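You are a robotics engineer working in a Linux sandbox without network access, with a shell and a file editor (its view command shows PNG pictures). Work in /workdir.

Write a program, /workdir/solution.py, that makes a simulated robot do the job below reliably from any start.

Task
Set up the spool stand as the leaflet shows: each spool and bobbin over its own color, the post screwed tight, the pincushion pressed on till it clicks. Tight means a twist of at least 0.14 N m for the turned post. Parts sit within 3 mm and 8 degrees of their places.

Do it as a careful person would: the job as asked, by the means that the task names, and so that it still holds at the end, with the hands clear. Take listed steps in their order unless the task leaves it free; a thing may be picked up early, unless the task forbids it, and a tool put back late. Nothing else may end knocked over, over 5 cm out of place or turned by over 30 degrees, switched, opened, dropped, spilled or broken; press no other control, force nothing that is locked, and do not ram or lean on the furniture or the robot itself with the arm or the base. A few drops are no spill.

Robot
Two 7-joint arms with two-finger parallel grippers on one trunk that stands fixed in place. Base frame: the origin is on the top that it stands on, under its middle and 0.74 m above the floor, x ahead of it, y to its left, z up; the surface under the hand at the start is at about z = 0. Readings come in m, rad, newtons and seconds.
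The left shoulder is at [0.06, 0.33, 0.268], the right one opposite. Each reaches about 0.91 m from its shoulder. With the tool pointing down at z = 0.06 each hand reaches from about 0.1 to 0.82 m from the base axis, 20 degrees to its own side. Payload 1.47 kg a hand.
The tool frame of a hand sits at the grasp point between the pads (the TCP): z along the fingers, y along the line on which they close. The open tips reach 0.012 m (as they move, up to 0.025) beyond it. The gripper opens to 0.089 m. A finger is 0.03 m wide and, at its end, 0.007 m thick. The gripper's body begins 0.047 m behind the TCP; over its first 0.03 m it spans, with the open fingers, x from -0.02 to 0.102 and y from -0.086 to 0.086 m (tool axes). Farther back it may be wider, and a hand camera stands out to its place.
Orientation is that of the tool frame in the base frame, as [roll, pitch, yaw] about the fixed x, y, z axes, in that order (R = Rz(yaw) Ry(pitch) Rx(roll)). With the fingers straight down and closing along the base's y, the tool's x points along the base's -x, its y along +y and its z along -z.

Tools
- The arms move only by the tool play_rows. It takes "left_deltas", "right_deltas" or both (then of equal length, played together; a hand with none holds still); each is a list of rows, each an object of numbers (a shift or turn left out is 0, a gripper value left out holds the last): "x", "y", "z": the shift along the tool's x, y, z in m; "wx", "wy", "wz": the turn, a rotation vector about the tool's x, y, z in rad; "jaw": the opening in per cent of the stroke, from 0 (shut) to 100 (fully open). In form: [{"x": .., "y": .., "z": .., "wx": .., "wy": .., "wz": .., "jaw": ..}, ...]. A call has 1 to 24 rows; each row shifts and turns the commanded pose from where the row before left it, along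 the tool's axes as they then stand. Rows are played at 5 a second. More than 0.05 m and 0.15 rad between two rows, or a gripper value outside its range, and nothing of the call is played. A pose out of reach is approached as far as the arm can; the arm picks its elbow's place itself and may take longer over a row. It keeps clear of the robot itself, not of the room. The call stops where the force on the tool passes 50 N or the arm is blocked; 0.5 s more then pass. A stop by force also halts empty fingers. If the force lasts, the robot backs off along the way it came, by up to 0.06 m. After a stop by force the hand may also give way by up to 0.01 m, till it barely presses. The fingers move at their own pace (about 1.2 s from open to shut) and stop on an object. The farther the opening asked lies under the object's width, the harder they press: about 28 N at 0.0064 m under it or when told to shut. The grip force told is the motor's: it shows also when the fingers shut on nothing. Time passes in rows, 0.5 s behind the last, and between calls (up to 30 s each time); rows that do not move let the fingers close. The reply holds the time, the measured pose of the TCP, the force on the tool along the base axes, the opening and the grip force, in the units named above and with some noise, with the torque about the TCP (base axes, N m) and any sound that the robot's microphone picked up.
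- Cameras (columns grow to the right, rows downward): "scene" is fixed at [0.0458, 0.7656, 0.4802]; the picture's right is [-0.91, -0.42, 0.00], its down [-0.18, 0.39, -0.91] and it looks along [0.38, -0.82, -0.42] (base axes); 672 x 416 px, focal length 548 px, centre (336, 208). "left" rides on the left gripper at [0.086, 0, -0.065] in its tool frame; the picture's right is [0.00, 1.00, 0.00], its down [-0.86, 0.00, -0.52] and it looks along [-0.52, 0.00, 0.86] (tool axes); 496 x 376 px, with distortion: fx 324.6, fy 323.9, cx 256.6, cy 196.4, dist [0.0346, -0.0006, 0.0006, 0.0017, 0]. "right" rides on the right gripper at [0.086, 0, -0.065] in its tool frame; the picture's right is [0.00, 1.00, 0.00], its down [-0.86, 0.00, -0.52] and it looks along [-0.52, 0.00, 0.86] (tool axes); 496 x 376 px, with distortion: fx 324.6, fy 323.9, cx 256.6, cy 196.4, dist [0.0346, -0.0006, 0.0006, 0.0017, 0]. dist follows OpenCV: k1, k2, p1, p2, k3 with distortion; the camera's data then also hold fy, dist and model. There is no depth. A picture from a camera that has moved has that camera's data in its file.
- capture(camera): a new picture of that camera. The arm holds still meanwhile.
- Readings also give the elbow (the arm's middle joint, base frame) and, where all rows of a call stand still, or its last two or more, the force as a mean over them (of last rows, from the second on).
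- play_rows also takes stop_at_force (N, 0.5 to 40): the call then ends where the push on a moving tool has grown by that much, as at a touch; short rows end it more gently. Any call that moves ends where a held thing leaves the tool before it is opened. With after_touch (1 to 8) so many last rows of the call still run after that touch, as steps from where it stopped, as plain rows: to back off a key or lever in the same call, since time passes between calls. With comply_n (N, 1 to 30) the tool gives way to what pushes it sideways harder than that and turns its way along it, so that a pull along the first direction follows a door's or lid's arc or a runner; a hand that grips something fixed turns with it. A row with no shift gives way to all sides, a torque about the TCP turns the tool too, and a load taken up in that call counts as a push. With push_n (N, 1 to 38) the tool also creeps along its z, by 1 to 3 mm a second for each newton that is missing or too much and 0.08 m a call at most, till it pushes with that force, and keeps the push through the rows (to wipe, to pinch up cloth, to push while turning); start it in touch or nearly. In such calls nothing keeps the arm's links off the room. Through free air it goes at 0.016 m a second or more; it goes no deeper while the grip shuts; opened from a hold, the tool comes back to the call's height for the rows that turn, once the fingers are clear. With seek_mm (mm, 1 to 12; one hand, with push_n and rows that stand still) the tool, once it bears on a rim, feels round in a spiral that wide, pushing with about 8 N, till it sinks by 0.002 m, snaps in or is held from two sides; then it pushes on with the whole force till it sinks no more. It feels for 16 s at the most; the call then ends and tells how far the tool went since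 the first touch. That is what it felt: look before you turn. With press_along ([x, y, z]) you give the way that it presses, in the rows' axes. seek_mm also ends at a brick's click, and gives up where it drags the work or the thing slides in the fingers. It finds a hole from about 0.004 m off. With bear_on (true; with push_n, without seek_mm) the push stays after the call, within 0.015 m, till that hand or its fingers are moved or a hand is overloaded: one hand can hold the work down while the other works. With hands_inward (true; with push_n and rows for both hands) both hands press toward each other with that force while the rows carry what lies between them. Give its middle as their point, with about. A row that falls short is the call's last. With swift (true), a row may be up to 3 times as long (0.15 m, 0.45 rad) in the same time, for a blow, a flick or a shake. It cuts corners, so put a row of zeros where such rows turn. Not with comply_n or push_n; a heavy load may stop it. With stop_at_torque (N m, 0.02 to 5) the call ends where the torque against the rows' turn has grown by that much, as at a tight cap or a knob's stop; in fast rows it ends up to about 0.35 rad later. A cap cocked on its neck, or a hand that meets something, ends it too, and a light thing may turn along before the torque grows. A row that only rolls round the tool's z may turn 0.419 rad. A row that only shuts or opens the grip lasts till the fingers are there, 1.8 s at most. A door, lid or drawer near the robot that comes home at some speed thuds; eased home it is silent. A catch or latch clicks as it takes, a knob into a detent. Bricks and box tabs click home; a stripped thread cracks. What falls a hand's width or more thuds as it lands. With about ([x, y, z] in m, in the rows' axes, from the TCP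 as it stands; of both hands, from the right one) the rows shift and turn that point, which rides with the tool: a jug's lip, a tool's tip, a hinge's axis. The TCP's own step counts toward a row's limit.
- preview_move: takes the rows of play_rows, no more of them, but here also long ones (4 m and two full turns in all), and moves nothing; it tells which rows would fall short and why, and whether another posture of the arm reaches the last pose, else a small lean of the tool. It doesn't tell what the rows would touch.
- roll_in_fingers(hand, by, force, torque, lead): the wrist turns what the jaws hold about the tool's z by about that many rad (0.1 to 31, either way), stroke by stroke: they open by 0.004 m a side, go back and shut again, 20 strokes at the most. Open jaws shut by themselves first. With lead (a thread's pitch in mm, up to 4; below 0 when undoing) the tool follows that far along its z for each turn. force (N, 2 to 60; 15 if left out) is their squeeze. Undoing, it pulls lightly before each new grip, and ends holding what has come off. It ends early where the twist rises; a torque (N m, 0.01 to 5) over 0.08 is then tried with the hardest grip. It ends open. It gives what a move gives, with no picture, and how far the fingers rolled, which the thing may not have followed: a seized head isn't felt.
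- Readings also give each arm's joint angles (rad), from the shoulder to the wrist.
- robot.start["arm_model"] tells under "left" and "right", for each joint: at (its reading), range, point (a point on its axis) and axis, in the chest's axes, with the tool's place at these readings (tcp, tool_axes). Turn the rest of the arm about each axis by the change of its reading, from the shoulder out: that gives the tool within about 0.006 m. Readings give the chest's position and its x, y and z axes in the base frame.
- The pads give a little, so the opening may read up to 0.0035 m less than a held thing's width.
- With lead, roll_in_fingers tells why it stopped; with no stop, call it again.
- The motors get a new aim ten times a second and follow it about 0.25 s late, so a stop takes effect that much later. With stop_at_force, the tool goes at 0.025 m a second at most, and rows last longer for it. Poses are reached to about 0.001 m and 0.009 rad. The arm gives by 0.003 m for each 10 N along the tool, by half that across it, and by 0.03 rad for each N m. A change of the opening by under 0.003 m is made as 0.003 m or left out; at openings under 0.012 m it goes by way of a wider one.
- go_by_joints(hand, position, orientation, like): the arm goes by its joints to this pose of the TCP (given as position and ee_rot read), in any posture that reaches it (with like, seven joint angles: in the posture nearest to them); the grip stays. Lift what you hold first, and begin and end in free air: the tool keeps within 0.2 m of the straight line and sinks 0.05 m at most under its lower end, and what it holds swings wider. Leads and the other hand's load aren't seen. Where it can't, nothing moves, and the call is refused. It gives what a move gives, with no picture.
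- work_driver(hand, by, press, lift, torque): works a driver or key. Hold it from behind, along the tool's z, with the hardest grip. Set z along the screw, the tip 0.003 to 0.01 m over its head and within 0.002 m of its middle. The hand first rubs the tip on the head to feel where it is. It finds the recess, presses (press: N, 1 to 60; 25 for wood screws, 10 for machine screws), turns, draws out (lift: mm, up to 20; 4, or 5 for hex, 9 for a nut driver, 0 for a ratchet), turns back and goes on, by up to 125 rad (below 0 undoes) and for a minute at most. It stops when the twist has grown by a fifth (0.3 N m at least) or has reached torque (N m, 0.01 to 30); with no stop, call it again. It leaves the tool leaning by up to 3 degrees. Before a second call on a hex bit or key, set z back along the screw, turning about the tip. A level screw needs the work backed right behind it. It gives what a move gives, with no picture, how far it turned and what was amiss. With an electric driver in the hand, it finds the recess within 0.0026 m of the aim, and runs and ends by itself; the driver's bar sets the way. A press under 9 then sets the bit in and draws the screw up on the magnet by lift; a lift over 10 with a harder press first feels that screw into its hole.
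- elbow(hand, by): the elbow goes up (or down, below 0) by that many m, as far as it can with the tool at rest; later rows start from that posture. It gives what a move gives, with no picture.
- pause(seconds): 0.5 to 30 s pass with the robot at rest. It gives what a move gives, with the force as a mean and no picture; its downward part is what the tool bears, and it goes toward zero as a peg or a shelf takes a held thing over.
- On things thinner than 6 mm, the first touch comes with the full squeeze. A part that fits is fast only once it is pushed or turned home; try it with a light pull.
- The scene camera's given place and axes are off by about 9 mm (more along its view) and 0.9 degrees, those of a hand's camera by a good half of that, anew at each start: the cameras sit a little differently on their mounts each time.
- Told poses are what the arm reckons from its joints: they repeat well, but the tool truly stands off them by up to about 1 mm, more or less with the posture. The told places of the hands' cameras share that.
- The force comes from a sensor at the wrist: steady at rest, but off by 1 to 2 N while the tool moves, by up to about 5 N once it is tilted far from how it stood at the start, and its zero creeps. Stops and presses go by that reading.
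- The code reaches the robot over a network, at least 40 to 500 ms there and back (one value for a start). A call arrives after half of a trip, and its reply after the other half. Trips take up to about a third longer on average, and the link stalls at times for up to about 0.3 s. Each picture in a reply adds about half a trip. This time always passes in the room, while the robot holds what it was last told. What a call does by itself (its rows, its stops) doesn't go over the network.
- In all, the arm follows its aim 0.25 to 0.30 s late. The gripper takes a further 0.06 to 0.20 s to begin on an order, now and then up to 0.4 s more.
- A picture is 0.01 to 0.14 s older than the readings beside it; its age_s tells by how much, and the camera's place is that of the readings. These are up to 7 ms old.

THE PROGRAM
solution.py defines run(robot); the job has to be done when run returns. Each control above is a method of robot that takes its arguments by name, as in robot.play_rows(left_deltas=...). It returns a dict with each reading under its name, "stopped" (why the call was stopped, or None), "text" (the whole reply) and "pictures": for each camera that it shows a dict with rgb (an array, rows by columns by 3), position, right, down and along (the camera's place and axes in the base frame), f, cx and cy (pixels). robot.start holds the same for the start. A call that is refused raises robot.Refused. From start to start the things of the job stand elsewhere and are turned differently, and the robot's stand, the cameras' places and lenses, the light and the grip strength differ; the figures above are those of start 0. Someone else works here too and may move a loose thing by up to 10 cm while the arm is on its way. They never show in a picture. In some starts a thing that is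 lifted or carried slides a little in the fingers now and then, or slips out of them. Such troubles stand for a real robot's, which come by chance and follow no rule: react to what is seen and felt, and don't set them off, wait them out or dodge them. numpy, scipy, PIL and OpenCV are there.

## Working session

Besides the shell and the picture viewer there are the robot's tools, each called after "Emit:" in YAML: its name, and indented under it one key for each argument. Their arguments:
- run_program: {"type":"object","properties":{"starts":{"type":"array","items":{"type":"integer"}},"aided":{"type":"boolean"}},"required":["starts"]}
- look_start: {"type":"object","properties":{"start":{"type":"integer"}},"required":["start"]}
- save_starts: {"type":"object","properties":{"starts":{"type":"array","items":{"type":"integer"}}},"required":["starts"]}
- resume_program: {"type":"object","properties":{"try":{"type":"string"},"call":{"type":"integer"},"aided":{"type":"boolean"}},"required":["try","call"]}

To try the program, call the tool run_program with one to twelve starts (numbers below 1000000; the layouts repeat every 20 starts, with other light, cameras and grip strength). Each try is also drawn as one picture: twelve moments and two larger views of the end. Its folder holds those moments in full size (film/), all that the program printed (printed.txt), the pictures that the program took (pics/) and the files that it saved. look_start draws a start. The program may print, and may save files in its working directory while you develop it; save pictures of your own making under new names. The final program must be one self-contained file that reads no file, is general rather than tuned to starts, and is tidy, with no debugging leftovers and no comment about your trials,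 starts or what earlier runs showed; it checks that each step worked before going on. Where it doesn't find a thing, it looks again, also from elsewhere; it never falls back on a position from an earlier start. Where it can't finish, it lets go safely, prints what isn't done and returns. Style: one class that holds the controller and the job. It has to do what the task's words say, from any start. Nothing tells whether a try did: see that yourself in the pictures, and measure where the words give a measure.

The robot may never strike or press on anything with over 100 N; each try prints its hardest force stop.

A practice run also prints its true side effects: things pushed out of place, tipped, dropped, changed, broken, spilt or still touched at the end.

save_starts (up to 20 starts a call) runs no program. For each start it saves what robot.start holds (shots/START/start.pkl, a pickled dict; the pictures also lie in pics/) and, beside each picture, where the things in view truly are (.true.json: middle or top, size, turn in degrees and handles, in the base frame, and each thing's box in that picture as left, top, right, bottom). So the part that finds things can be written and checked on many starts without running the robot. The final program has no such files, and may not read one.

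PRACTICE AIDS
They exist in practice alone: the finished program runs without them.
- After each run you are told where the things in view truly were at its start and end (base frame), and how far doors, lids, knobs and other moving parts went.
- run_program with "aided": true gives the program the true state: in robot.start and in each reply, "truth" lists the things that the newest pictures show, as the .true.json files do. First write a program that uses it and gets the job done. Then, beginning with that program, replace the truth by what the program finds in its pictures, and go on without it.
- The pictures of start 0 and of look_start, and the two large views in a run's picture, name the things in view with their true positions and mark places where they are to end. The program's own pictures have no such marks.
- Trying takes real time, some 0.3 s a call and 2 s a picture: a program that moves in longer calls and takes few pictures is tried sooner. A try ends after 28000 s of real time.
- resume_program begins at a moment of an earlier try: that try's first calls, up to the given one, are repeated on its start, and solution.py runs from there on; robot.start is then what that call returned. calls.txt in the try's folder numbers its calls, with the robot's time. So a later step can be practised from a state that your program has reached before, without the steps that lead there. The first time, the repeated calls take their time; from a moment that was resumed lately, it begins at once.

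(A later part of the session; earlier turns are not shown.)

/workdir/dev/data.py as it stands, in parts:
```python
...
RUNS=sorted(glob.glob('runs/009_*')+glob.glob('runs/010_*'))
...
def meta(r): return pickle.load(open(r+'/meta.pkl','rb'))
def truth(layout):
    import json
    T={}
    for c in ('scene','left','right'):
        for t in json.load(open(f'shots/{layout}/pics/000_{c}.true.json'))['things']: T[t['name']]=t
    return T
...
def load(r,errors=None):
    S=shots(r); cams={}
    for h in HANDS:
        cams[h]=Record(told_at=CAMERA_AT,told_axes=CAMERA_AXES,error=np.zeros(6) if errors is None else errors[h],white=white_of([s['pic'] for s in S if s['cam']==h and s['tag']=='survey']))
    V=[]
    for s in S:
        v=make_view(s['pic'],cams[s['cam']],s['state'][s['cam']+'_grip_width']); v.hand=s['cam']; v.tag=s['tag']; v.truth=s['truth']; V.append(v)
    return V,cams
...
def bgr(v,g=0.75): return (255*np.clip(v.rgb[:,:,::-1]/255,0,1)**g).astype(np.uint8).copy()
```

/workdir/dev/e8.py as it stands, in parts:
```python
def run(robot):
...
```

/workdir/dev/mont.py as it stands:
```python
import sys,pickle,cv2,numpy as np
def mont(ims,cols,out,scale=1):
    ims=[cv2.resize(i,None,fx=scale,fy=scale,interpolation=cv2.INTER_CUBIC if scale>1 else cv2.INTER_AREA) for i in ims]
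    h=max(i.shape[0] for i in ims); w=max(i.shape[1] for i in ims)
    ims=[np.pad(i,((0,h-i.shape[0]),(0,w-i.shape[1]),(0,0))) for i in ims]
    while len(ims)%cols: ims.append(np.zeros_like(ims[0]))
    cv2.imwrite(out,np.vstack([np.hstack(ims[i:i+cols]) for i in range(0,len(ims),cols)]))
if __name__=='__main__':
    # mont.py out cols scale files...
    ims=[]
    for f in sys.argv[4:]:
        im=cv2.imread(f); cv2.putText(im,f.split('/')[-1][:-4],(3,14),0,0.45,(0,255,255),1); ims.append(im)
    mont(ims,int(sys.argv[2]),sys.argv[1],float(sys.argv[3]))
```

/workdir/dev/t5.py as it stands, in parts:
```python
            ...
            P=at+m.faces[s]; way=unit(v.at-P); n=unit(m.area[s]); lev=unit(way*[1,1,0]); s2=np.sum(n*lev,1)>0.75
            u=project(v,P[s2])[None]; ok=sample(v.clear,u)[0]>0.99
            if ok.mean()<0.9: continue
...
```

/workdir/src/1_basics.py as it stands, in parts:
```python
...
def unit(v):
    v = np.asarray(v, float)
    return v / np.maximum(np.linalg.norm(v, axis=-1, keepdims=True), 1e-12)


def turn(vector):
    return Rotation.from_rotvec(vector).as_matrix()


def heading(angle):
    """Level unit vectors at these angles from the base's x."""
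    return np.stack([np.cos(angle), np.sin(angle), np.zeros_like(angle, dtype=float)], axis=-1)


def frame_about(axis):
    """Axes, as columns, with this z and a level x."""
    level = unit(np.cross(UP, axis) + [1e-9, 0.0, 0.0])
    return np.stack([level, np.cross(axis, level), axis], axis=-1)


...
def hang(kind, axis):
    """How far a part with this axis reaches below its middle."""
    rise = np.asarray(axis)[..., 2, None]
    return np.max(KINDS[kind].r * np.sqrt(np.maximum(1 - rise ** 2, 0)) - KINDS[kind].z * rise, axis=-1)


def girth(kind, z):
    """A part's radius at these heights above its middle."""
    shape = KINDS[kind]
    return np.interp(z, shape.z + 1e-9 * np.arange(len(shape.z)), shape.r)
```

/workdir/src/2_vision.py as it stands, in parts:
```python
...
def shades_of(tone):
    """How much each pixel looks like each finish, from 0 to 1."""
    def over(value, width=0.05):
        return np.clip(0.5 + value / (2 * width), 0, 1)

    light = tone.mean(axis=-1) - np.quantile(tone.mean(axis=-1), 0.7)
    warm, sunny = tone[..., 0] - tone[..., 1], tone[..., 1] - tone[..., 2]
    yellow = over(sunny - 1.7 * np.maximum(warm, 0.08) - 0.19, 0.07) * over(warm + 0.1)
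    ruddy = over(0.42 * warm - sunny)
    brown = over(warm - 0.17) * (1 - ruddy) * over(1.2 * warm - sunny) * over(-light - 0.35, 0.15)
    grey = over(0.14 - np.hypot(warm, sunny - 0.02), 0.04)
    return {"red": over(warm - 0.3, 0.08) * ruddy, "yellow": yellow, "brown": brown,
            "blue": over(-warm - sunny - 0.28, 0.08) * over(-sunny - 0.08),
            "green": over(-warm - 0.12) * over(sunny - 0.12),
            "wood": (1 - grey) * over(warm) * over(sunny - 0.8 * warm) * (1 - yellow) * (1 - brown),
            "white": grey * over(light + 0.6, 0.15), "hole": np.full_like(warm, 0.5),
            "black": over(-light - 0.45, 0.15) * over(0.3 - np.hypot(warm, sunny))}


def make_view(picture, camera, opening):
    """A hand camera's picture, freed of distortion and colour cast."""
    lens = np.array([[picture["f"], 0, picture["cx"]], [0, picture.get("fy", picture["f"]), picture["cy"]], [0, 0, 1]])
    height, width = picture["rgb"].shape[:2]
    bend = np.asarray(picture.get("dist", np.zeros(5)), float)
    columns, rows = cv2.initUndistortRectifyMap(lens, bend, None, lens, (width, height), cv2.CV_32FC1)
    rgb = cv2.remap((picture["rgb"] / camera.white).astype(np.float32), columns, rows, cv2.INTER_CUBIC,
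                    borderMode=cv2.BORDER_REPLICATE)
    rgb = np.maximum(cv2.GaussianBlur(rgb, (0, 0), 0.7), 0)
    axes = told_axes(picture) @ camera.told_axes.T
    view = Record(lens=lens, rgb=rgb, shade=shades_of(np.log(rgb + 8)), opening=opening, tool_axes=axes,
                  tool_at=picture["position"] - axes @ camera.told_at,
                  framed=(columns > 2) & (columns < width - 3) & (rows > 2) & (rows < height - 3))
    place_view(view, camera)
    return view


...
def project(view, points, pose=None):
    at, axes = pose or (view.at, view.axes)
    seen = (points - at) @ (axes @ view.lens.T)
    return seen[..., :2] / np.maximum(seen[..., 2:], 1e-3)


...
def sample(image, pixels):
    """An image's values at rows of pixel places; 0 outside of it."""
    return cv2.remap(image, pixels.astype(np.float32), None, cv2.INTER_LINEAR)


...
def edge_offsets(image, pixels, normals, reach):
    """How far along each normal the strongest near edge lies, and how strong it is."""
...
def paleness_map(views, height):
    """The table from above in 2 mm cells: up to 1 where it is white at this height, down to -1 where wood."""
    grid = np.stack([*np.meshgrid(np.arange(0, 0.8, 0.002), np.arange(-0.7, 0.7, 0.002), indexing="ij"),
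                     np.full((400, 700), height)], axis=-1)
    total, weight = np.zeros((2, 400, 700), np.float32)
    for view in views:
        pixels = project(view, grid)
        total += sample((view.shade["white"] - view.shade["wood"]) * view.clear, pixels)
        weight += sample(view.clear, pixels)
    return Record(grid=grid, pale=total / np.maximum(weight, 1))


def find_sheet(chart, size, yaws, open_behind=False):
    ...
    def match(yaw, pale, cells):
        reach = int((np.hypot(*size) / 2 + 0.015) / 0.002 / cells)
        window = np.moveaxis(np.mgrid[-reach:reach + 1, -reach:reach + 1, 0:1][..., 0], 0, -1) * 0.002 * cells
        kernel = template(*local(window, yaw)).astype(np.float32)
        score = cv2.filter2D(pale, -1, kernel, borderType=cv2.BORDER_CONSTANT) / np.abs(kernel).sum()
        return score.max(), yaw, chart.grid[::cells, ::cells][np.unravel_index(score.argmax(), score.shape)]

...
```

```bash
cd /workdir && sed -i 's/^            u=project(v,P\[s2\])/            if not s2.any(): continue\n            u=project(v,P[s2])/' dev/t5.py && python dev/t5.py
```

```text
1.2 wood disc quantiles [-0.03  0.04  0.08  0.1   0.22]
1.4 wood disc quantiles [-0.05  0.02  0.06  0.08  0.18]
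1.7 wood disc quantiles [-0.09 -0.02  0.02  0.05  0.16]
2.0 wood disc quantiles [-0.15 -0.06  0.    0.02  0.19]
wood u,v [[-0.    0.13  0.21]
 [-0.01  0.2   0.31]]
red 0 45 30 u [0.91 1.06 1.17] v [0.02 0.03 0.07] v-1.7u [-1.97 -1.77 -1.52]
red 45 55 30 u [0.65 0.76 0.96] v [-0.03  0.05  0.08] v-1.7u [-1.54 -1.26 -1.12]
red 55 62 30 u [0.54 0.59 0.66] v [0.01 0.03 0.06] v-1.7u [-1.08 -0.98 -0.88]
red 62 68 28 u [0.41 0.47 0.51] v [-0.02  0.03  0.05] v-1.7u [-0.82 -0.76 -0.71]
red 68 75 19 u [0.33 0.4  0.44] v [0.01 0.04 0.08] v-1.7u [-0.69 -0.62 -0.54]
red 75 82 9 u [0.22 0.26 0.34] v [0.06 0.11 0.19] v-1.7u [-0.5  -0.34 -0.16]
yellow 0 45 10 u [0.21 0.25 0.27] v [0.7  0.76 0.86] v-1.7u [0.3  0.35 0.42]
yellow 45 55 18 u [0.19 0.22 0.24] v [0.53 0.58 0.7 ] v-1.7u [0.18 0.24 0.3 ]
yellow 55 62 16 u [0.18 0.2  0.22] v [0.45 0.49 0.53] v-1.7u [0.13 0.15 0.18]
yellow 62 68 19 u [0.16 0.18 0.2 ] v [0.37 0.41 0.45] v-1.7u [0.08 0.1  0.12]
yellow 68 75 7 u [0.15 0.17 0.17] v [0.3  0.33 0.38] v-1.7u [0.04 0.05 0.09]
yellow 75 82 5 u [0.14 0.15 0.17] v [0.27 0.28 0.31] v-1.7u [0.   0.03 0.04]
blue 0 45 33 u [-0.33 -0.27 -0.2 ] v [-0.47 -0.38 -0.32] v-1.7u [-0.02  0.06  0.16]
blue 45 55 32 u [-0.21 -0.16 -0.14] v [-0.33 -0.29 -0.24] v-1.7u [-0.04 -0.01  0.04]
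blue 55 62 29 u [-0.13 -0.1  -0.09] v [-0.26 -0.22 -0.19] v-1.7u [-0.07 -0.03 -0.02]
blue 62 68 27 u [-0.1  -0.08 -0.05] v [-0.19 -0.17 -0.15] v-1.7u [-0.06 -0.04 -0.02]
blue 68 75 10 u [-0.06 -0.04 -0.02] v [-0.15 -0.13 -0.08] v-1.7u [-0.09 -0.06 -0.02]
blue 75 82 9 u [0.03 0.08 0.13] v [0.   0.07 0.19] v-1.7u [-0.07 -0.06 -0.03]
```

```bash
cd /workdir && python - <<'E'
s=open('src/2_vision.py').read()
s=s.replace("yellow = over(sunny - 1.7 * np.maximum(warm, 0.08) - 0.19, 0.07) * over(warm + 0.1)","yellow = over(sunny - 1.7 * np.maximum(warm, 0.1) - 0.115) * over(warm + 0.1)")
s=s.replace('over(-warm - sunny - 0.28, 0.08) * over(-sunny - 0.08)','over(-warm - sunny - 0.22, 0.08) * over(-sunny - 0.08)')
s=s.replace('''    return Record(grid=grid, pale=total / np.maximum(weight, 1))''','''    return Record(grid=grid, pale=total / np.maximum(weight, 1))''')
s=s.replace('''        score = cv2.filter2D(pale, -1, kernel, borderType=cv2.BORDER_CONSTANT) / np.abs(kernel).sum()
        return score.max(), yaw, chart.grid[::cells, ::cells][np.unravel_index(score.argmax(), score.shape)]''','''        places = chart.grid[::cells, ::cells]
        score = cv2.filter2D(pale, -1, kernel, borderType=cv2.BORDER_CONSTANT) / np.abs(kernel).sum()
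        score -= 2 * np.maximum(places[..., 0] - 0.6, 0)
        return score.max(), yaw, places[np.unravel_index(score.argmax(), score.shape)]''')
open('src/2_vision.py','w').write(s)
E
cat >> src/2_vision.py <<'E'
def surface(part, at=None, axis=None):
    """Points on a part's surface."""
    at, axis = (part.at, part.axis) if at is None else (at, axis)
    return at + KINDS[part.kind].coarse.edges @ frame_about(axis).T


def likeness(part, views, places, axes):
    """For each pose of a part: how much of its colour the views show there, and how much they should."""
    shape = KINDS[part.kind].coarse
    frames = frame_about(axes).swapaxes(1, 2)
    points, areas = places[:, None] + shape.faces @ frames, shape.area @ frames
    size = np.linalg.norm(shape.area, axis=1)
    shown, due = np.zeros((2, len(places)))
    for view in views:
        facing = np.sum(areas * unit(view.at - points), axis=-1)
        pixels = project(view, points)
        weight = facing * np.clip((facing / size - 0.15) / 0.3, 0, 1) * sample(view.clear, pixels)
        for finish in set(shape.finish) - {"hole"}:
            faces = shape.finish == finish
            match = 2 * sample(view.shade[part.colour if finish == "own" else finish], pixels[:, faces]) - 1
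            worth = 0.25 if finish == "wood" else 1.0
            shown += np.sum(weight[:, faces] * np.minimum(match, worth), axis=1)
            due += np.sum(weight[:, faces], axis=1) * worth
    return shown, due


def evolve(part, views, places, axes, vary, rounds=12):
    """Improve guesses of a part's pose by ever smaller random changes, and keep the best one."""
    shown, due = likeness(part, views, places, axes)
    for step in range(rounds):
        keep = np.argsort(-shown)[:max(4, int(64 * 0.72 ** step))]
        brood = np.repeat(keep, 200 // len(keep))
        new_places, new_axes = vary(places[brood], axes[brood], 0.8 ** step)
        new_shown, new_due = likeness(part, views, new_places, new_axes)
        best = new_shown.reshape(len(keep), -1).argmax(axis=1) + np.arange(len(keep)) * (200 // len(keep))
        better = new_shown[best] > shown[keep]
        places, axes, shown, due = (np.where(better.reshape(-1, *[1] * (old.ndim - 1)), new[best], old[keep])
                                    for old, new in ((places, new_places), (axes, new_axes),
                                                     (shown, new_shown), (due, new_due)))
    best = shown.argmax()
    return Record(at=places[best], axis=axes[best], shown=shown[best], share=shown[best] / (due[best] + 1e-9))


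def resting_guess(part, views, seed, highest=BOARD_TOP):
    """The pose, resting on the table or a board near this point, that best matches a part's colours."""
    shape, chance = KINDS[part.kind], np.random.default_rng(0)
    tilts = {"spool": (0, 90), "bobbin": (0, 37, 90), "post": (0, 90), "cushion": (0, 77, 180)}[part.kind]
    axes = np.array([np.sin(tilt) * heading(yaw) + np.cos(tilt) * UP for tilt in np.radians(tilts)
                     for yaw in np.arange(16) * np.pi / 8])

    def vary(places, axes, scale):
        axes = unit(axes + chance.normal(size=axes.shape) * 0.2 * scale)
        places = places + chance.normal(size=places.shape) * scale * 0.22 * max(shape.radius, shape.half)
        places[:, 2] = np.clip(places[:, 2], hang(part.kind, axes), hang(part.kind, axes) + highest)
        return places, axes

    places = seed * [1, 1, 0] + (hang(part.kind, axes)[:, None] + 0.004) * UP
    places[:, :2] += chance.normal(size=(len(places), 2)) * 0.2 * shape.radius
    return evolve(part, views, places, axes, vary)


def contour(kind, view, at, axis):
    """The edges of a part that a view can see: their points and directions, in the part's own axes."""
    shape, frame = KINDS[kind].fine, frame_about(axis)
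    way = unit((view.at - at) @ frame - shape.edges)
    one, other = np.sum(shape.one_side * way, axis=1), np.sum(shape.other_side * way, axis=1)
    drawn = (one * other < 0) | shape.crease & (np.maximum(one, other) > 0.1)
    sight = shape.edges[drawn, None] + way[drawn, None] * np.geomspace(0.001, 0.09, 20)[:, None]
    depth = np.minimum(girth(kind, sight[..., 2]) - np.linalg.norm(sight[..., :2], axis=-1),
                       KINDS[kind].half - np.abs(sight[..., 2]))
    drawn[drawn] = depth.max(axis=1) < 0.0002
    return shape.edges[drawn], shape.run[drawn]


def fit_outline(part, views, guess, prior=None):
    """Move a guess of a part's pose till its edges lie on the pictures' edges.

    `prior(at, axis)` gives further misfits. Each view's share of matched edge comes back as `matched`.
    """
    at, axis = guess.at, guess.axis
    for reach in (4, 3, 2, 2):
        frame, marks = frame_about(axis), []
        for view in views:
            points, runs = (a @ frame.T for a in contour(part.kind, view, at, axis))
            pixels = project(view, at + points)
            tangents = project(view, at + points + runs) - pixels
            normals = unit(tangents[:, ::-1] * [1, -1])
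            offsets, strength = edge_offsets(view.contrast, pixels, normals, reach)
            visible = sample(view.clear, pixels[None])[0] * np.minimum(np.linalg.norm(tangents, axis=1), 4) / 4
            marks.append(Record(view=view, points=points, edge=pixels + normals * offsets[:, None], normals=normals,
                                visible=visible, weight=np.sqrt(visible * np.clip(strength / 0.15 - 0.2, 0, 1))))

        def misses(mark, x):
            moved = at + x[:3] + mark.points @ turn(frame[:, :2] @ x[3:]).T
            return np.sum((project(mark.view, moved) - mark.edge) * mark.normals, axis=1)

        def misfit(x):
            extra = [] if prior is None else [prior(at + x[:3], turn(frame[:, :2] @ x[3:]) @ axis)]
            return np.concatenate([misses(mark, x) * mark.weight for mark in marks] + extra + [x * [300, 300, 300, 4, 4]])

        x = least_squares(misfit, np.zeros(5), loss="cauchy", f_scale=reach / 3, x_scale=[1e-3] * 3 + [0.05] * 2,
                          max_nfev=12).x
        matched = [np.sum(mark.visible * (mark.weight > 0.2) * (np.abs(misses(mark, x)) < 1.2))
                   / max(mark.visible.sum(), 3.0) for mark in marks]
        at, axis = at + x[:3], turn(frame[:, :2] @ x[3:]) @ axis
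    shown, due = likeness(part, views, at[None], axis[None])
    return Record(at=at, axis=axis, matched=np.array(matched), shown=shown[0], share=shown[0] / (due[0] + 1e-9))


E
python - <<'E'
s=open('/workdir/src/2_vision.py').read()
s=s.replace('''    view = Record(lens=lens, rgb=rgb, shade=shades_of(np.log(rgb + 8)), opening=opening, tool_axes=axes,
''','''    tone = np.log(rgb + 8)
    view = Record(lens=lens, rgb=rgb, shade=shades_of(tone), opening=opening, tool_axes=axes,
                  contrast=2 * tone - 1.5 * tone.mean(axis=-1, keepdims=True),
''')
open('/workdir/src/2_vision.py','w').write(s)
E
cat >> dev/data.py <<'E'
def mkpart(n):
    k='post' if 'post' in n else 'cushion' if 'tomato' in n else 'bobbin' if 'bobbin' in n else 'spool'
    return Record(name=n,kind=k,colour={'post':'brown','cushion':'red'}.get(k,n.split()[0]))
PARTS=['tomato pincushion','turned post']+[c+' quilting spool' for c in COLOURS]+[c+' bobbin' for c in COLOURS]
def overlay(v,kind,at,axis,half=0.04,size=240,guess=None):
    c=project(v,at); R=half*v.lens[0,0]/((at-v.at)@v.axes[:,2]); k=size/2/R
    M=np.array([[k,0,size/2-k*c[0]],[0,k,size/2-k*c[1]]]); im=cv2.warpAffine(bgr(v,0.6),M,(size,size),flags=cv2.INTER_CUBIC)
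    hid=cv2.warpAffine(v.clear,M,(size,size)); im=(im*(0.6+0.4*hid[...,None])).astype(np.uint8)
    for (a,b,col) in ([(guess.at,guess.axis,(255,0,255))] if guess else [])+[(at,axis,(0,255,0))]:
        p,_=contour(kind,v,a,b)
        for u in project(v,a+p@frame_about(b).T): cv2.circle(im,tuple(np.round(M[:,:2]@u+M[:,2]).astype(int).tolist()),0,col,-1)
    return im
E
cat > dev/t6.py <<'E'
exec(open('dev/data.py').read())
ERR=pickle.load(open('v/err.pkl','rb')); ims={}
for r in RUNS:
    V,c=load(r,ERR[r]); T=meta(r)['T']
    for n in PARTS:
        vs=[v for v in V if v.tag==n]
        if len(vs)<2: continue
        p=mkpart(n); tr=vs[-1].truth[n]; t=time.time()
        g=resting_guess(p,vs,np.array(tr['centre'])+[0.003,-0.003,0]); t1=time.time()-t
        f=fit_outline(p,vs,g)
        tilt=lambda a: np.degrees(np.arccos(abs(a[2]) if KINDS[p.kind].reversible else a[2]))
        print(r[-2:],n[:12].ljust(12),'tilt',tr['tilt'],'| g',np.round((g.at-tr['centre'])*1e3,1),'%.0f %.2f'%(tilt(g.axis),g.share),'| f',np.round((f.at-tr['centre'])*1e3,1),'%.1f %.2f'%(tilt(f.axis),f.share),np.round(f.matched,2),'%.1f %.1f'%(t1,time.time()-t-t1))
        ims.setdefault(p.kind,[]).extend(overlay(v,p.kind,f.at,f.axis,1.5*max(KINDS[p.kind].half,KINDS[p.kind].radius)*(0.8 if p.kind=='post' else 1.1)) for v in vs)
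for k in ims: mont(ims[k][:42],7,'v/k_%s.png'%k,1)
E
python dev/t6.py
```

```text
24 tomato pincu tilt 180 | g [1.2 1.8 3.4] 171 0.77 | f [1.  0.3 0.5] 179.2 0.65 [0.67 0.67] 0.1 0.0
24 turned post  tilt 85 | g [ 2.2  0.7 -5. ] 92 0.82 | f [ 1.2  0.2 -3.3] 89.2 0.79 [0.52 0.75] 0.2 0.0
24 red quilting tilt 0 | g [ 2.3  0.9 -3.9] 1 0.77 | f [0.5 0.8 0.5] 0.2 0.69 [0.64 0.76] 0.1 0.0
24 yellow quilt tilt 0 | g [ 0.1 -0.5  1.2] 5 0.68 | f [0.4 0.8 0.5] 0.4 0.54 [0.61 0.63] 0.1 0.0
24 blue quiltin tilt 90 | g [ 0.2 -0.1  0.9] 87 0.96 | f [0.1 0.  1.3] 89.9 0.93 [0.53 0.45] 0.1 0.0
24 red bobbin   tilt 0 | g [0.8 1.4 0.8] 19 1.00 | f [ 0.4  1.1 -0.6] 2.7 0.98 [0.67 0.85] 0.1 0.0
24 yellow bobbi tilt 0 | g [0.7 1.9 1.9] 28 0.99 | f [0.5 1.  2. ] 34.7 0.93 [0.46 0.49] 0.1 0.0
24 blue bobbin  tilt 0 | g [1.1 1.3 0.5] 14 0.99 | f [ 0.5  0.9 -0.8] 3.0 0.95 [0.78 0.86] 0.1 0.0
28 tomato pincu tilt 77 | g [-1.2 -0.3  1.2] 78 0.85 | f [-0.1  1.1  0.8] 76.1 0.78 [0.56 0.61] 0.1 0.0
28 turned post  tilt 90 | g [-1.4 -1.8 -1.2] 90 0.77 | f [ 0.  -1.1  0.1] 88.3 0.73 [0.79 0.84] 0.2 0.0
28 red quilting tilt 0 | g [ 1.1 -0.  -6. ] 1 0.76 | f [-1.4  1.   0.3] 0.9 0.65 [0.63 0.76] 0.1 0.0
28 yellow quilt tilt 0 | g [-1.9  0.  -0.3] 5 0.65 | f [-1.5  1.  -0. ] 0.3 0.53 [0.67 0.65] 0.1 0.0
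28 blue quiltin tilt 0 | g [-2.3  0.1 -1.1] 4 0.61 | f [-1.4  1.3  0.2] 1.1 0.47 [0.68 0.62] 0.1 0.0
28 red bobbin   tilt 0 | g [-1.6  1.6  0. ] 20 1.00 | f [-1.7  0.9 -0.8] 1.6 1.00 [0.84 0.79] 0.1 0.0
28 blue bobbin  tilt 0 | g [-0.5  1.1  0.7] 23 0.97 | f [-1.   1.4 -0.8] 25.1 0.91 [0.38 0.48] 0.1 0.0
22 tomato pincu tilt 0 | g [1.2 1.1 1.5] 6 0.78 | f [1.3 0.7 0.5] 5.0 0.73 [0.52 0.46] 0.1 0.0
22 turned post  tilt 98 | g [-0.   1.  -4.7] 90 0.57 | f [-0.3  1.5 -2.9] 92.8 0.56 [0.7  0.51] 0.2 0.0
22 red quilting tilt 0 | g [ 2.   0.5 -2.5] 3 0.65 | f [ 0.8 -0.1 -0.7] 0.4 0.62 [0.71 0.7 ] 0.1 0.0
22 yellow quilt tilt 90 | g [0.6 0.2 0.7] 88 0.95 | f [ 0.3  0.2 -0.2] 89.3 0.94 [0.57 0.52] 0.1 0.0
22 blue quiltin tilt 0 | g [ 0.7 -0.1 -2.1] 3 0.58 | f [ 0.6  0.2 -0.3] 0.6 0.47 [0.6  0.65] 0.1 0.0
22 red bobbin   tilt 32 | g [-0.   0.1  0. ] 26 1.00 | f [ 0.3  0.6 -1. ] 31.2 0.99 [0.84 0.78] 0.1 0.0
22 yellow bobbi tilt 0 | g [ 1.   2.2 -1. ] 22 0.98 | f [0.8 1.1 0.4] 26.9 0.95 [0.49 0.55] 0.1 0.0
22 blue bobbin  tilt 36 | g [ 1.6 -0.4 -0.6] 32 0.98 | f [ 0.9 -0.1 -0.8] 36.5 0.96 [0.63 0.85] 0.1 0.0
25 tomato pincu tilt 180 | g [1.2 1.6 2.7] 173 0.52 | f [0.2 1.5 0.7] 179.5 0.39 [0.63 0.63] 0.1 0.0
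25 turned post  tilt 84 | g [ 0.4  2.  -0.4] 83 0.70 | f [-0.3  1.   0.3] 84.7 0.69 [0.71 0.58] 0.3 0.0
25 red quilting tilt 90 | g [0.5 0.4 0.7] 89 0.98 | f [0.4 0.5 1.1] 86.5 0.95 [0.64 0.46] 0.1 0.0
25 blue quiltin tilt 0 | g [ 1.3 -0.4 -2.5] 5 0.58 | f [1.3 0.1 0.4] 0.8 0.44 [0.6 0.7] 0.1 0.0
25 red bobbin   tilt 0 | g [1.3 0.2 1.9] 12 0.99 | f [ 1.2  0.  -0.6] 4.0 0.96 [0.77 0.65] 0.1 0.0
25 yellow bobbi tilt 0 | g [1.8 0.3 0.5] 16 0.99 | f [ 1.4  0.3 -0.6] 3.7 0.98 [0.78 0.86] 0.1 0.0
25 blue bobbin  tilt 0 | g [2.  0.2 1.3] 15 0.96 | f [ 1.8  0.  -0.9] 3.4 0.94 [0.74 0.8 ] 0.1 0.0
26 tomato pincu tilt 0 | g [ 1.2 -2.5  0.8] 9 0.78 | f [ 1.6 -1.4  0.2] 6.1 0.72 [0.46 0.43] 0.1 0.0
26 turned post  tilt 90 | g [ 1.6 -2.  -1. ] 91 0.78 | f [ 2.1 -2.1 -0.5] 89.3 0.78 [0.85 0.8 ] 0.2 0.0
26 red quilting tilt 0 | g [ 0.3  0.  -0.8] 5 0.62 | f [-0.8  0.5 -0.1] 0.7 0.67 [0.64 0.69] 0.1 0.0
26 yellow quilt tilt 0 | g [ 2.2  0.5 -6.7] 5 0.66 | f [ 1.8  0.8 -5.1] 3.4 0.55 [0.43 0.27] 0.1 0.0
26 blue quiltin tilt 0 | g [-1.1  0.  -3. ] 6 0.54 | f [-0.9  0.6 -0.1] 2.6 0.38 [0.43 0.68] 0.1 0.0
26 red bobbin   tilt 33 | g [-1.6  0.4  0.2] 25 1.00 | f [-1.3  0.4 -0.3] 33.5 0.99 [0.62 0.64] 0.1 0.0
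26 yellow bobbi tilt 36 | g [-2.8  0.7  0.9] 22 1.00 | f [-2.3  1.5  0.1] 27.5 0.96 [0.47 0.36] 0.1 0.0
26 blue bobbin  tilt 90 | g [-0.3  1.4  0.3] 88 0.94 | f [-0.8  1.   0.3] 85.1 0.90 [0.61 0.69] 0.1 0.0
29 turned post  tilt 90 | g [0.1 2.2 0.4] 90 0.55 | f [-1.1  1.5 -0.7] 88.6 0.48 [0.55 0.65] 0.2 0.0
29 red quilting tilt 0 | g [ 0.3  0.2 -1.3] 3 0.70 | f [-0.7 -0.1  0.1] 1.0 0.68 [0.62 0.67] 0.1 0.0
29 yellow quilt tilt 0 | g [-1.1 -0.5  0.8] 6 0.71 | f [-0.3  0.4 -0.2] 0.6 0.57 [0.56 0.61] 0.1 0.0
29 blue quiltin tilt 0 | g [-0.   0.1 -4.3] 3 0.55 | f [-0.5  0.6 -0.2] 2.1 0.48 [0.57 0.65] 0.1 0.0
29 red bobbin   tilt 90 | g [-0.2  0.2  1.3] 88 0.98 | f [0.1 0.5 0.2] 87.1 0.96 [0.76 0.79] 0.1 0.0
29 yellow bobbi tilt 0 | g [-0.4  1.7  1.9] 12 0.97 | f [-0.2  1.1 -0.1] 5.8 0.96 [0.55 0.44] 0.1 0.0
29 blue bobbin  tilt 0 | g [-0.1  1.2  0.2] 24 0.98 | f [-0.3  0.4  0.4] 35.1 0.96 [0.37 0.44] 0.1 0.0
30 turned post  tilt 90 | g [ 1.1  0.8 -0.6] 90 0.84 | f [ 1.2  1.1 -0.4] 89.5 0.86 [0.8  0.85] 0.2 0.0
30 red quilting tilt 0 | g [ 1.5  0.5 -1.3] 0 0.76 | f [0.6 0.3 0.1] 0.5 0.71 [0.73 0.67] 0.1 0.0
30 yellow quilt tilt 0 | g [ 0.9 -0.1 -1. ] 4 0.69 | f [ 0.6  0.2 -0.4] 0.2 0.56 [0.61 0.67] 0.1 0.0
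30 blue quiltin tilt 0 | g [ 1.5 -0.8 -2.3] 5 0.64 | f [0.7 0.4 0.1] 1.8 0.52 [0.58 0.69] 0.1 0.0
30 blue bobbin  tilt 40 | g [ 0.7  0.5 -0.4] 34 0.94 | f [0.8 0.4 0. ] 40.5 0.97 [0.7  0.79] 0.1 0.0
31 tomato pincu tilt 0 | g [-1.  -3.1  1.7] 6 0.77 | f [ 0.2 -2.5  1.7] 4.4 0.71 [0.53 0.54] 0.1 0.0
31 turned post  tilt 94 | g [-1.8 -1.2 -1.4] 93 0.49 | f [-1.9 -1.4 -0.5] 91.8 0.48 [0.71 0.76] 0.2 0.0
31 red quilting tilt 0 | g [ 0.2  0.4 -1.5] 2 0.72 | f [-0.6 -0.  -0.2] 0.2 0.67 [0.67 0.77] 0.1 0.0
31 yellow quilt tilt 0 | g [ 0.8  0.7 -1.1] 4 0.67 | f [-0.5  0.4 -0.1] 0.4 0.53 [0.65 0.67] 0.1 0.0
31 blue quiltin tilt 0 | g [ 1.2 -0.8 -3.9] 5 0.62 | f [ 0.   0.  -0.3] 1.8 0.48 [0.61 0.65] 0.1 0.0
31 red bobbin   tilt 0 | g [ 0.1  0.7 -0.2] 20 1.00 | f [-0.3  0.1 -0.9] 6.6 1.00 [0.58 0.74] 0.1 0.0
31 yellow bobbi tilt 0 | g [-0.7  0.7  1.4] 9 0.95 | f [-0.5  0.  -0.7] 3.1 0.94 [0.79 0.91] 0.1 0.0
31 blue bobbin  tilt 90 | g [-0.9  0.4  1. ] 80 0.97 | f [-1.   0.5  0.1] 88.7 0.96 [0.78 0.77] 0.1 0.0
33 tomato pincu tilt 76 | g [ 0.7 -1.1  0.9] 76 0.87 | f [ 0.4 -1.1 -1. ] 77.3 0.78 [0.6  0.54] 0.1 0.0
33 turned post  tilt 98 | g [-0.8 -3.1 -4. ] 90 0.75 | f [-0.8 -3.  -2.8] 94.2 0.70 [0.56 0.78] 0.2 0.0
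33 red quilting tilt 0 | g [ 0.5  0.8 -3.3] 1 0.73 | f [-0.1  0.6 -0.6] 0.4 0.66 [0.63 0.65] 0.1 0.0
33 yellow quilt tilt 17 | g [-6.8  2.1  7.2] 27 0.76 | f [-6.3  2.7  7.5] 26.6 0.73 [0.24 0.09] 0.1 0.0
33 blue quiltin tilt 0 | g [-0.5 -0.6 -2.4] 3 0.61 | f [ 0.  -0.2 -0.8] 1.0 0.53 [0.65 0.69] 0.1 0.0
33 red bobbin   tilt 0 | g [ 0.3  1.2 -1.7] 17 1.00 | f [ 0.1  0.4 -1.4] 3.8 1.00 [0.79 0.82] 0.1 0.0
33 yellow bobbi tilt 0 | g [0.  0.4 0.3] 12 0.98 | f [-0.2  0.3 -1.4] 3.6 0.96 [0.67 0.87] 0.1 0.0
33 blue bobbin  tilt 0 | g [0.4 0.2 0.4] 15 0.97 | f [-0.1  0.1 -1.4] 3.3 0.96 [0.76 0.82] 0.1 0.0
36 tomato pincu tilt 0 | g [-0.  -1.1  0.9] 7 0.78 | f [-0.7 -0.1  0.2] 0.7 0.72 [0.46 0.41] 0.1 0.0
36 turned post  tilt 94 | g [-1.5 -3.2 -3.1] 96 0.80 | f [-1.3 -2.4 -0.6] 92.6 0.81 [0.62 0.62] 0.2 0.0
36 red quilting tilt 0 | g [ 1.5 -0.3 -2.7] 4 0.62 | f [-0.2  0.4 -0.6] 0.7 0.63 [0.62 0.53] 0.1 0.0
36 yellow quilt tilt 90 | g [-0.2  1.1  0.2] 90 0.94 | f [-1.1  0.6  1.7] 89.0 0.91 [0.45 0.58] 0.1 0.0
36 blue quiltin tilt 0 | g [-0.8  0.3 -3.3] 4 0.56 | f [-0.1  1.  -0.8] 2.0 0.41 [0.52 0.53] 0.1 0.0
36 red bobbin   tilt 35 | g [-0.6  0.9 -0.5] 28 0.91 | f [-0.4  0.4 -0.9] 34.1 0.83 [0.64 0.64] 0.1 0.0
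36 yellow bobbi tilt 0 | g [0.1 1.2 0. ] 22 0.98 | f [-0.1  1.2 -0.1] 34.9 0.97 [0.42 0.48] 0.1 0.0
36 blue bobbin  tilt 0 | g [-0.2  1.4  0.4] 19 0.97 | f [-0.7  0.6  0.7] 33.7 0.93 [0.32 0.45] 0.1 0.0
38 tomato pincu tilt 180 | g [1.3 2.5 3.9] 170 0.72 | f [0.4 1.  0.9] 178.2 0.57 [0.65 0.65] 0.1 0.0
38 turned post  tilt 91 | g [-0.6 -0.7 -3. ] 87 0.68 | f [-1.6 -0.3  1.1] 92.0 0.59 [0.83 0.75] 0.2 0.0
38 red quilting tilt 0 | g [ 0.7  0.1 -2.4] 1 0.73 | f [-0.1  0.4 -0.6] 0.7 0.67 [0.52 0.62] 0.1 0.0
38 yellow quilt tilt 0 | g [-0.4  1.2 -1.7] 3 0.63 | f [-0.5  0.4 -0.2] 0.1 0.46 [0.59 0.58] 0.1 0.0
38 blue quiltin tilt 0 | g [ 1.6  1.6 -2.7] 2 0.51 | f [ 0.2  1.  -0.8] 2.0 0.54 [0.48 0.54] 0.1 0.0
38 red bobbin   tilt 0 | g [-0.7  1.6 -0.8] 18 1.00 | f [-0.1  0.9 -2.5] 12.1 0.94 [0.47 0.44] 0.1 0.0
38 yellow bobbi tilt 0 | g [0.8 0.7 0.6] 13 0.96 | f [ 0.4 -0.  -0.8] 5.8 0.91 [0.55 0.63] 0.1 0.0
```

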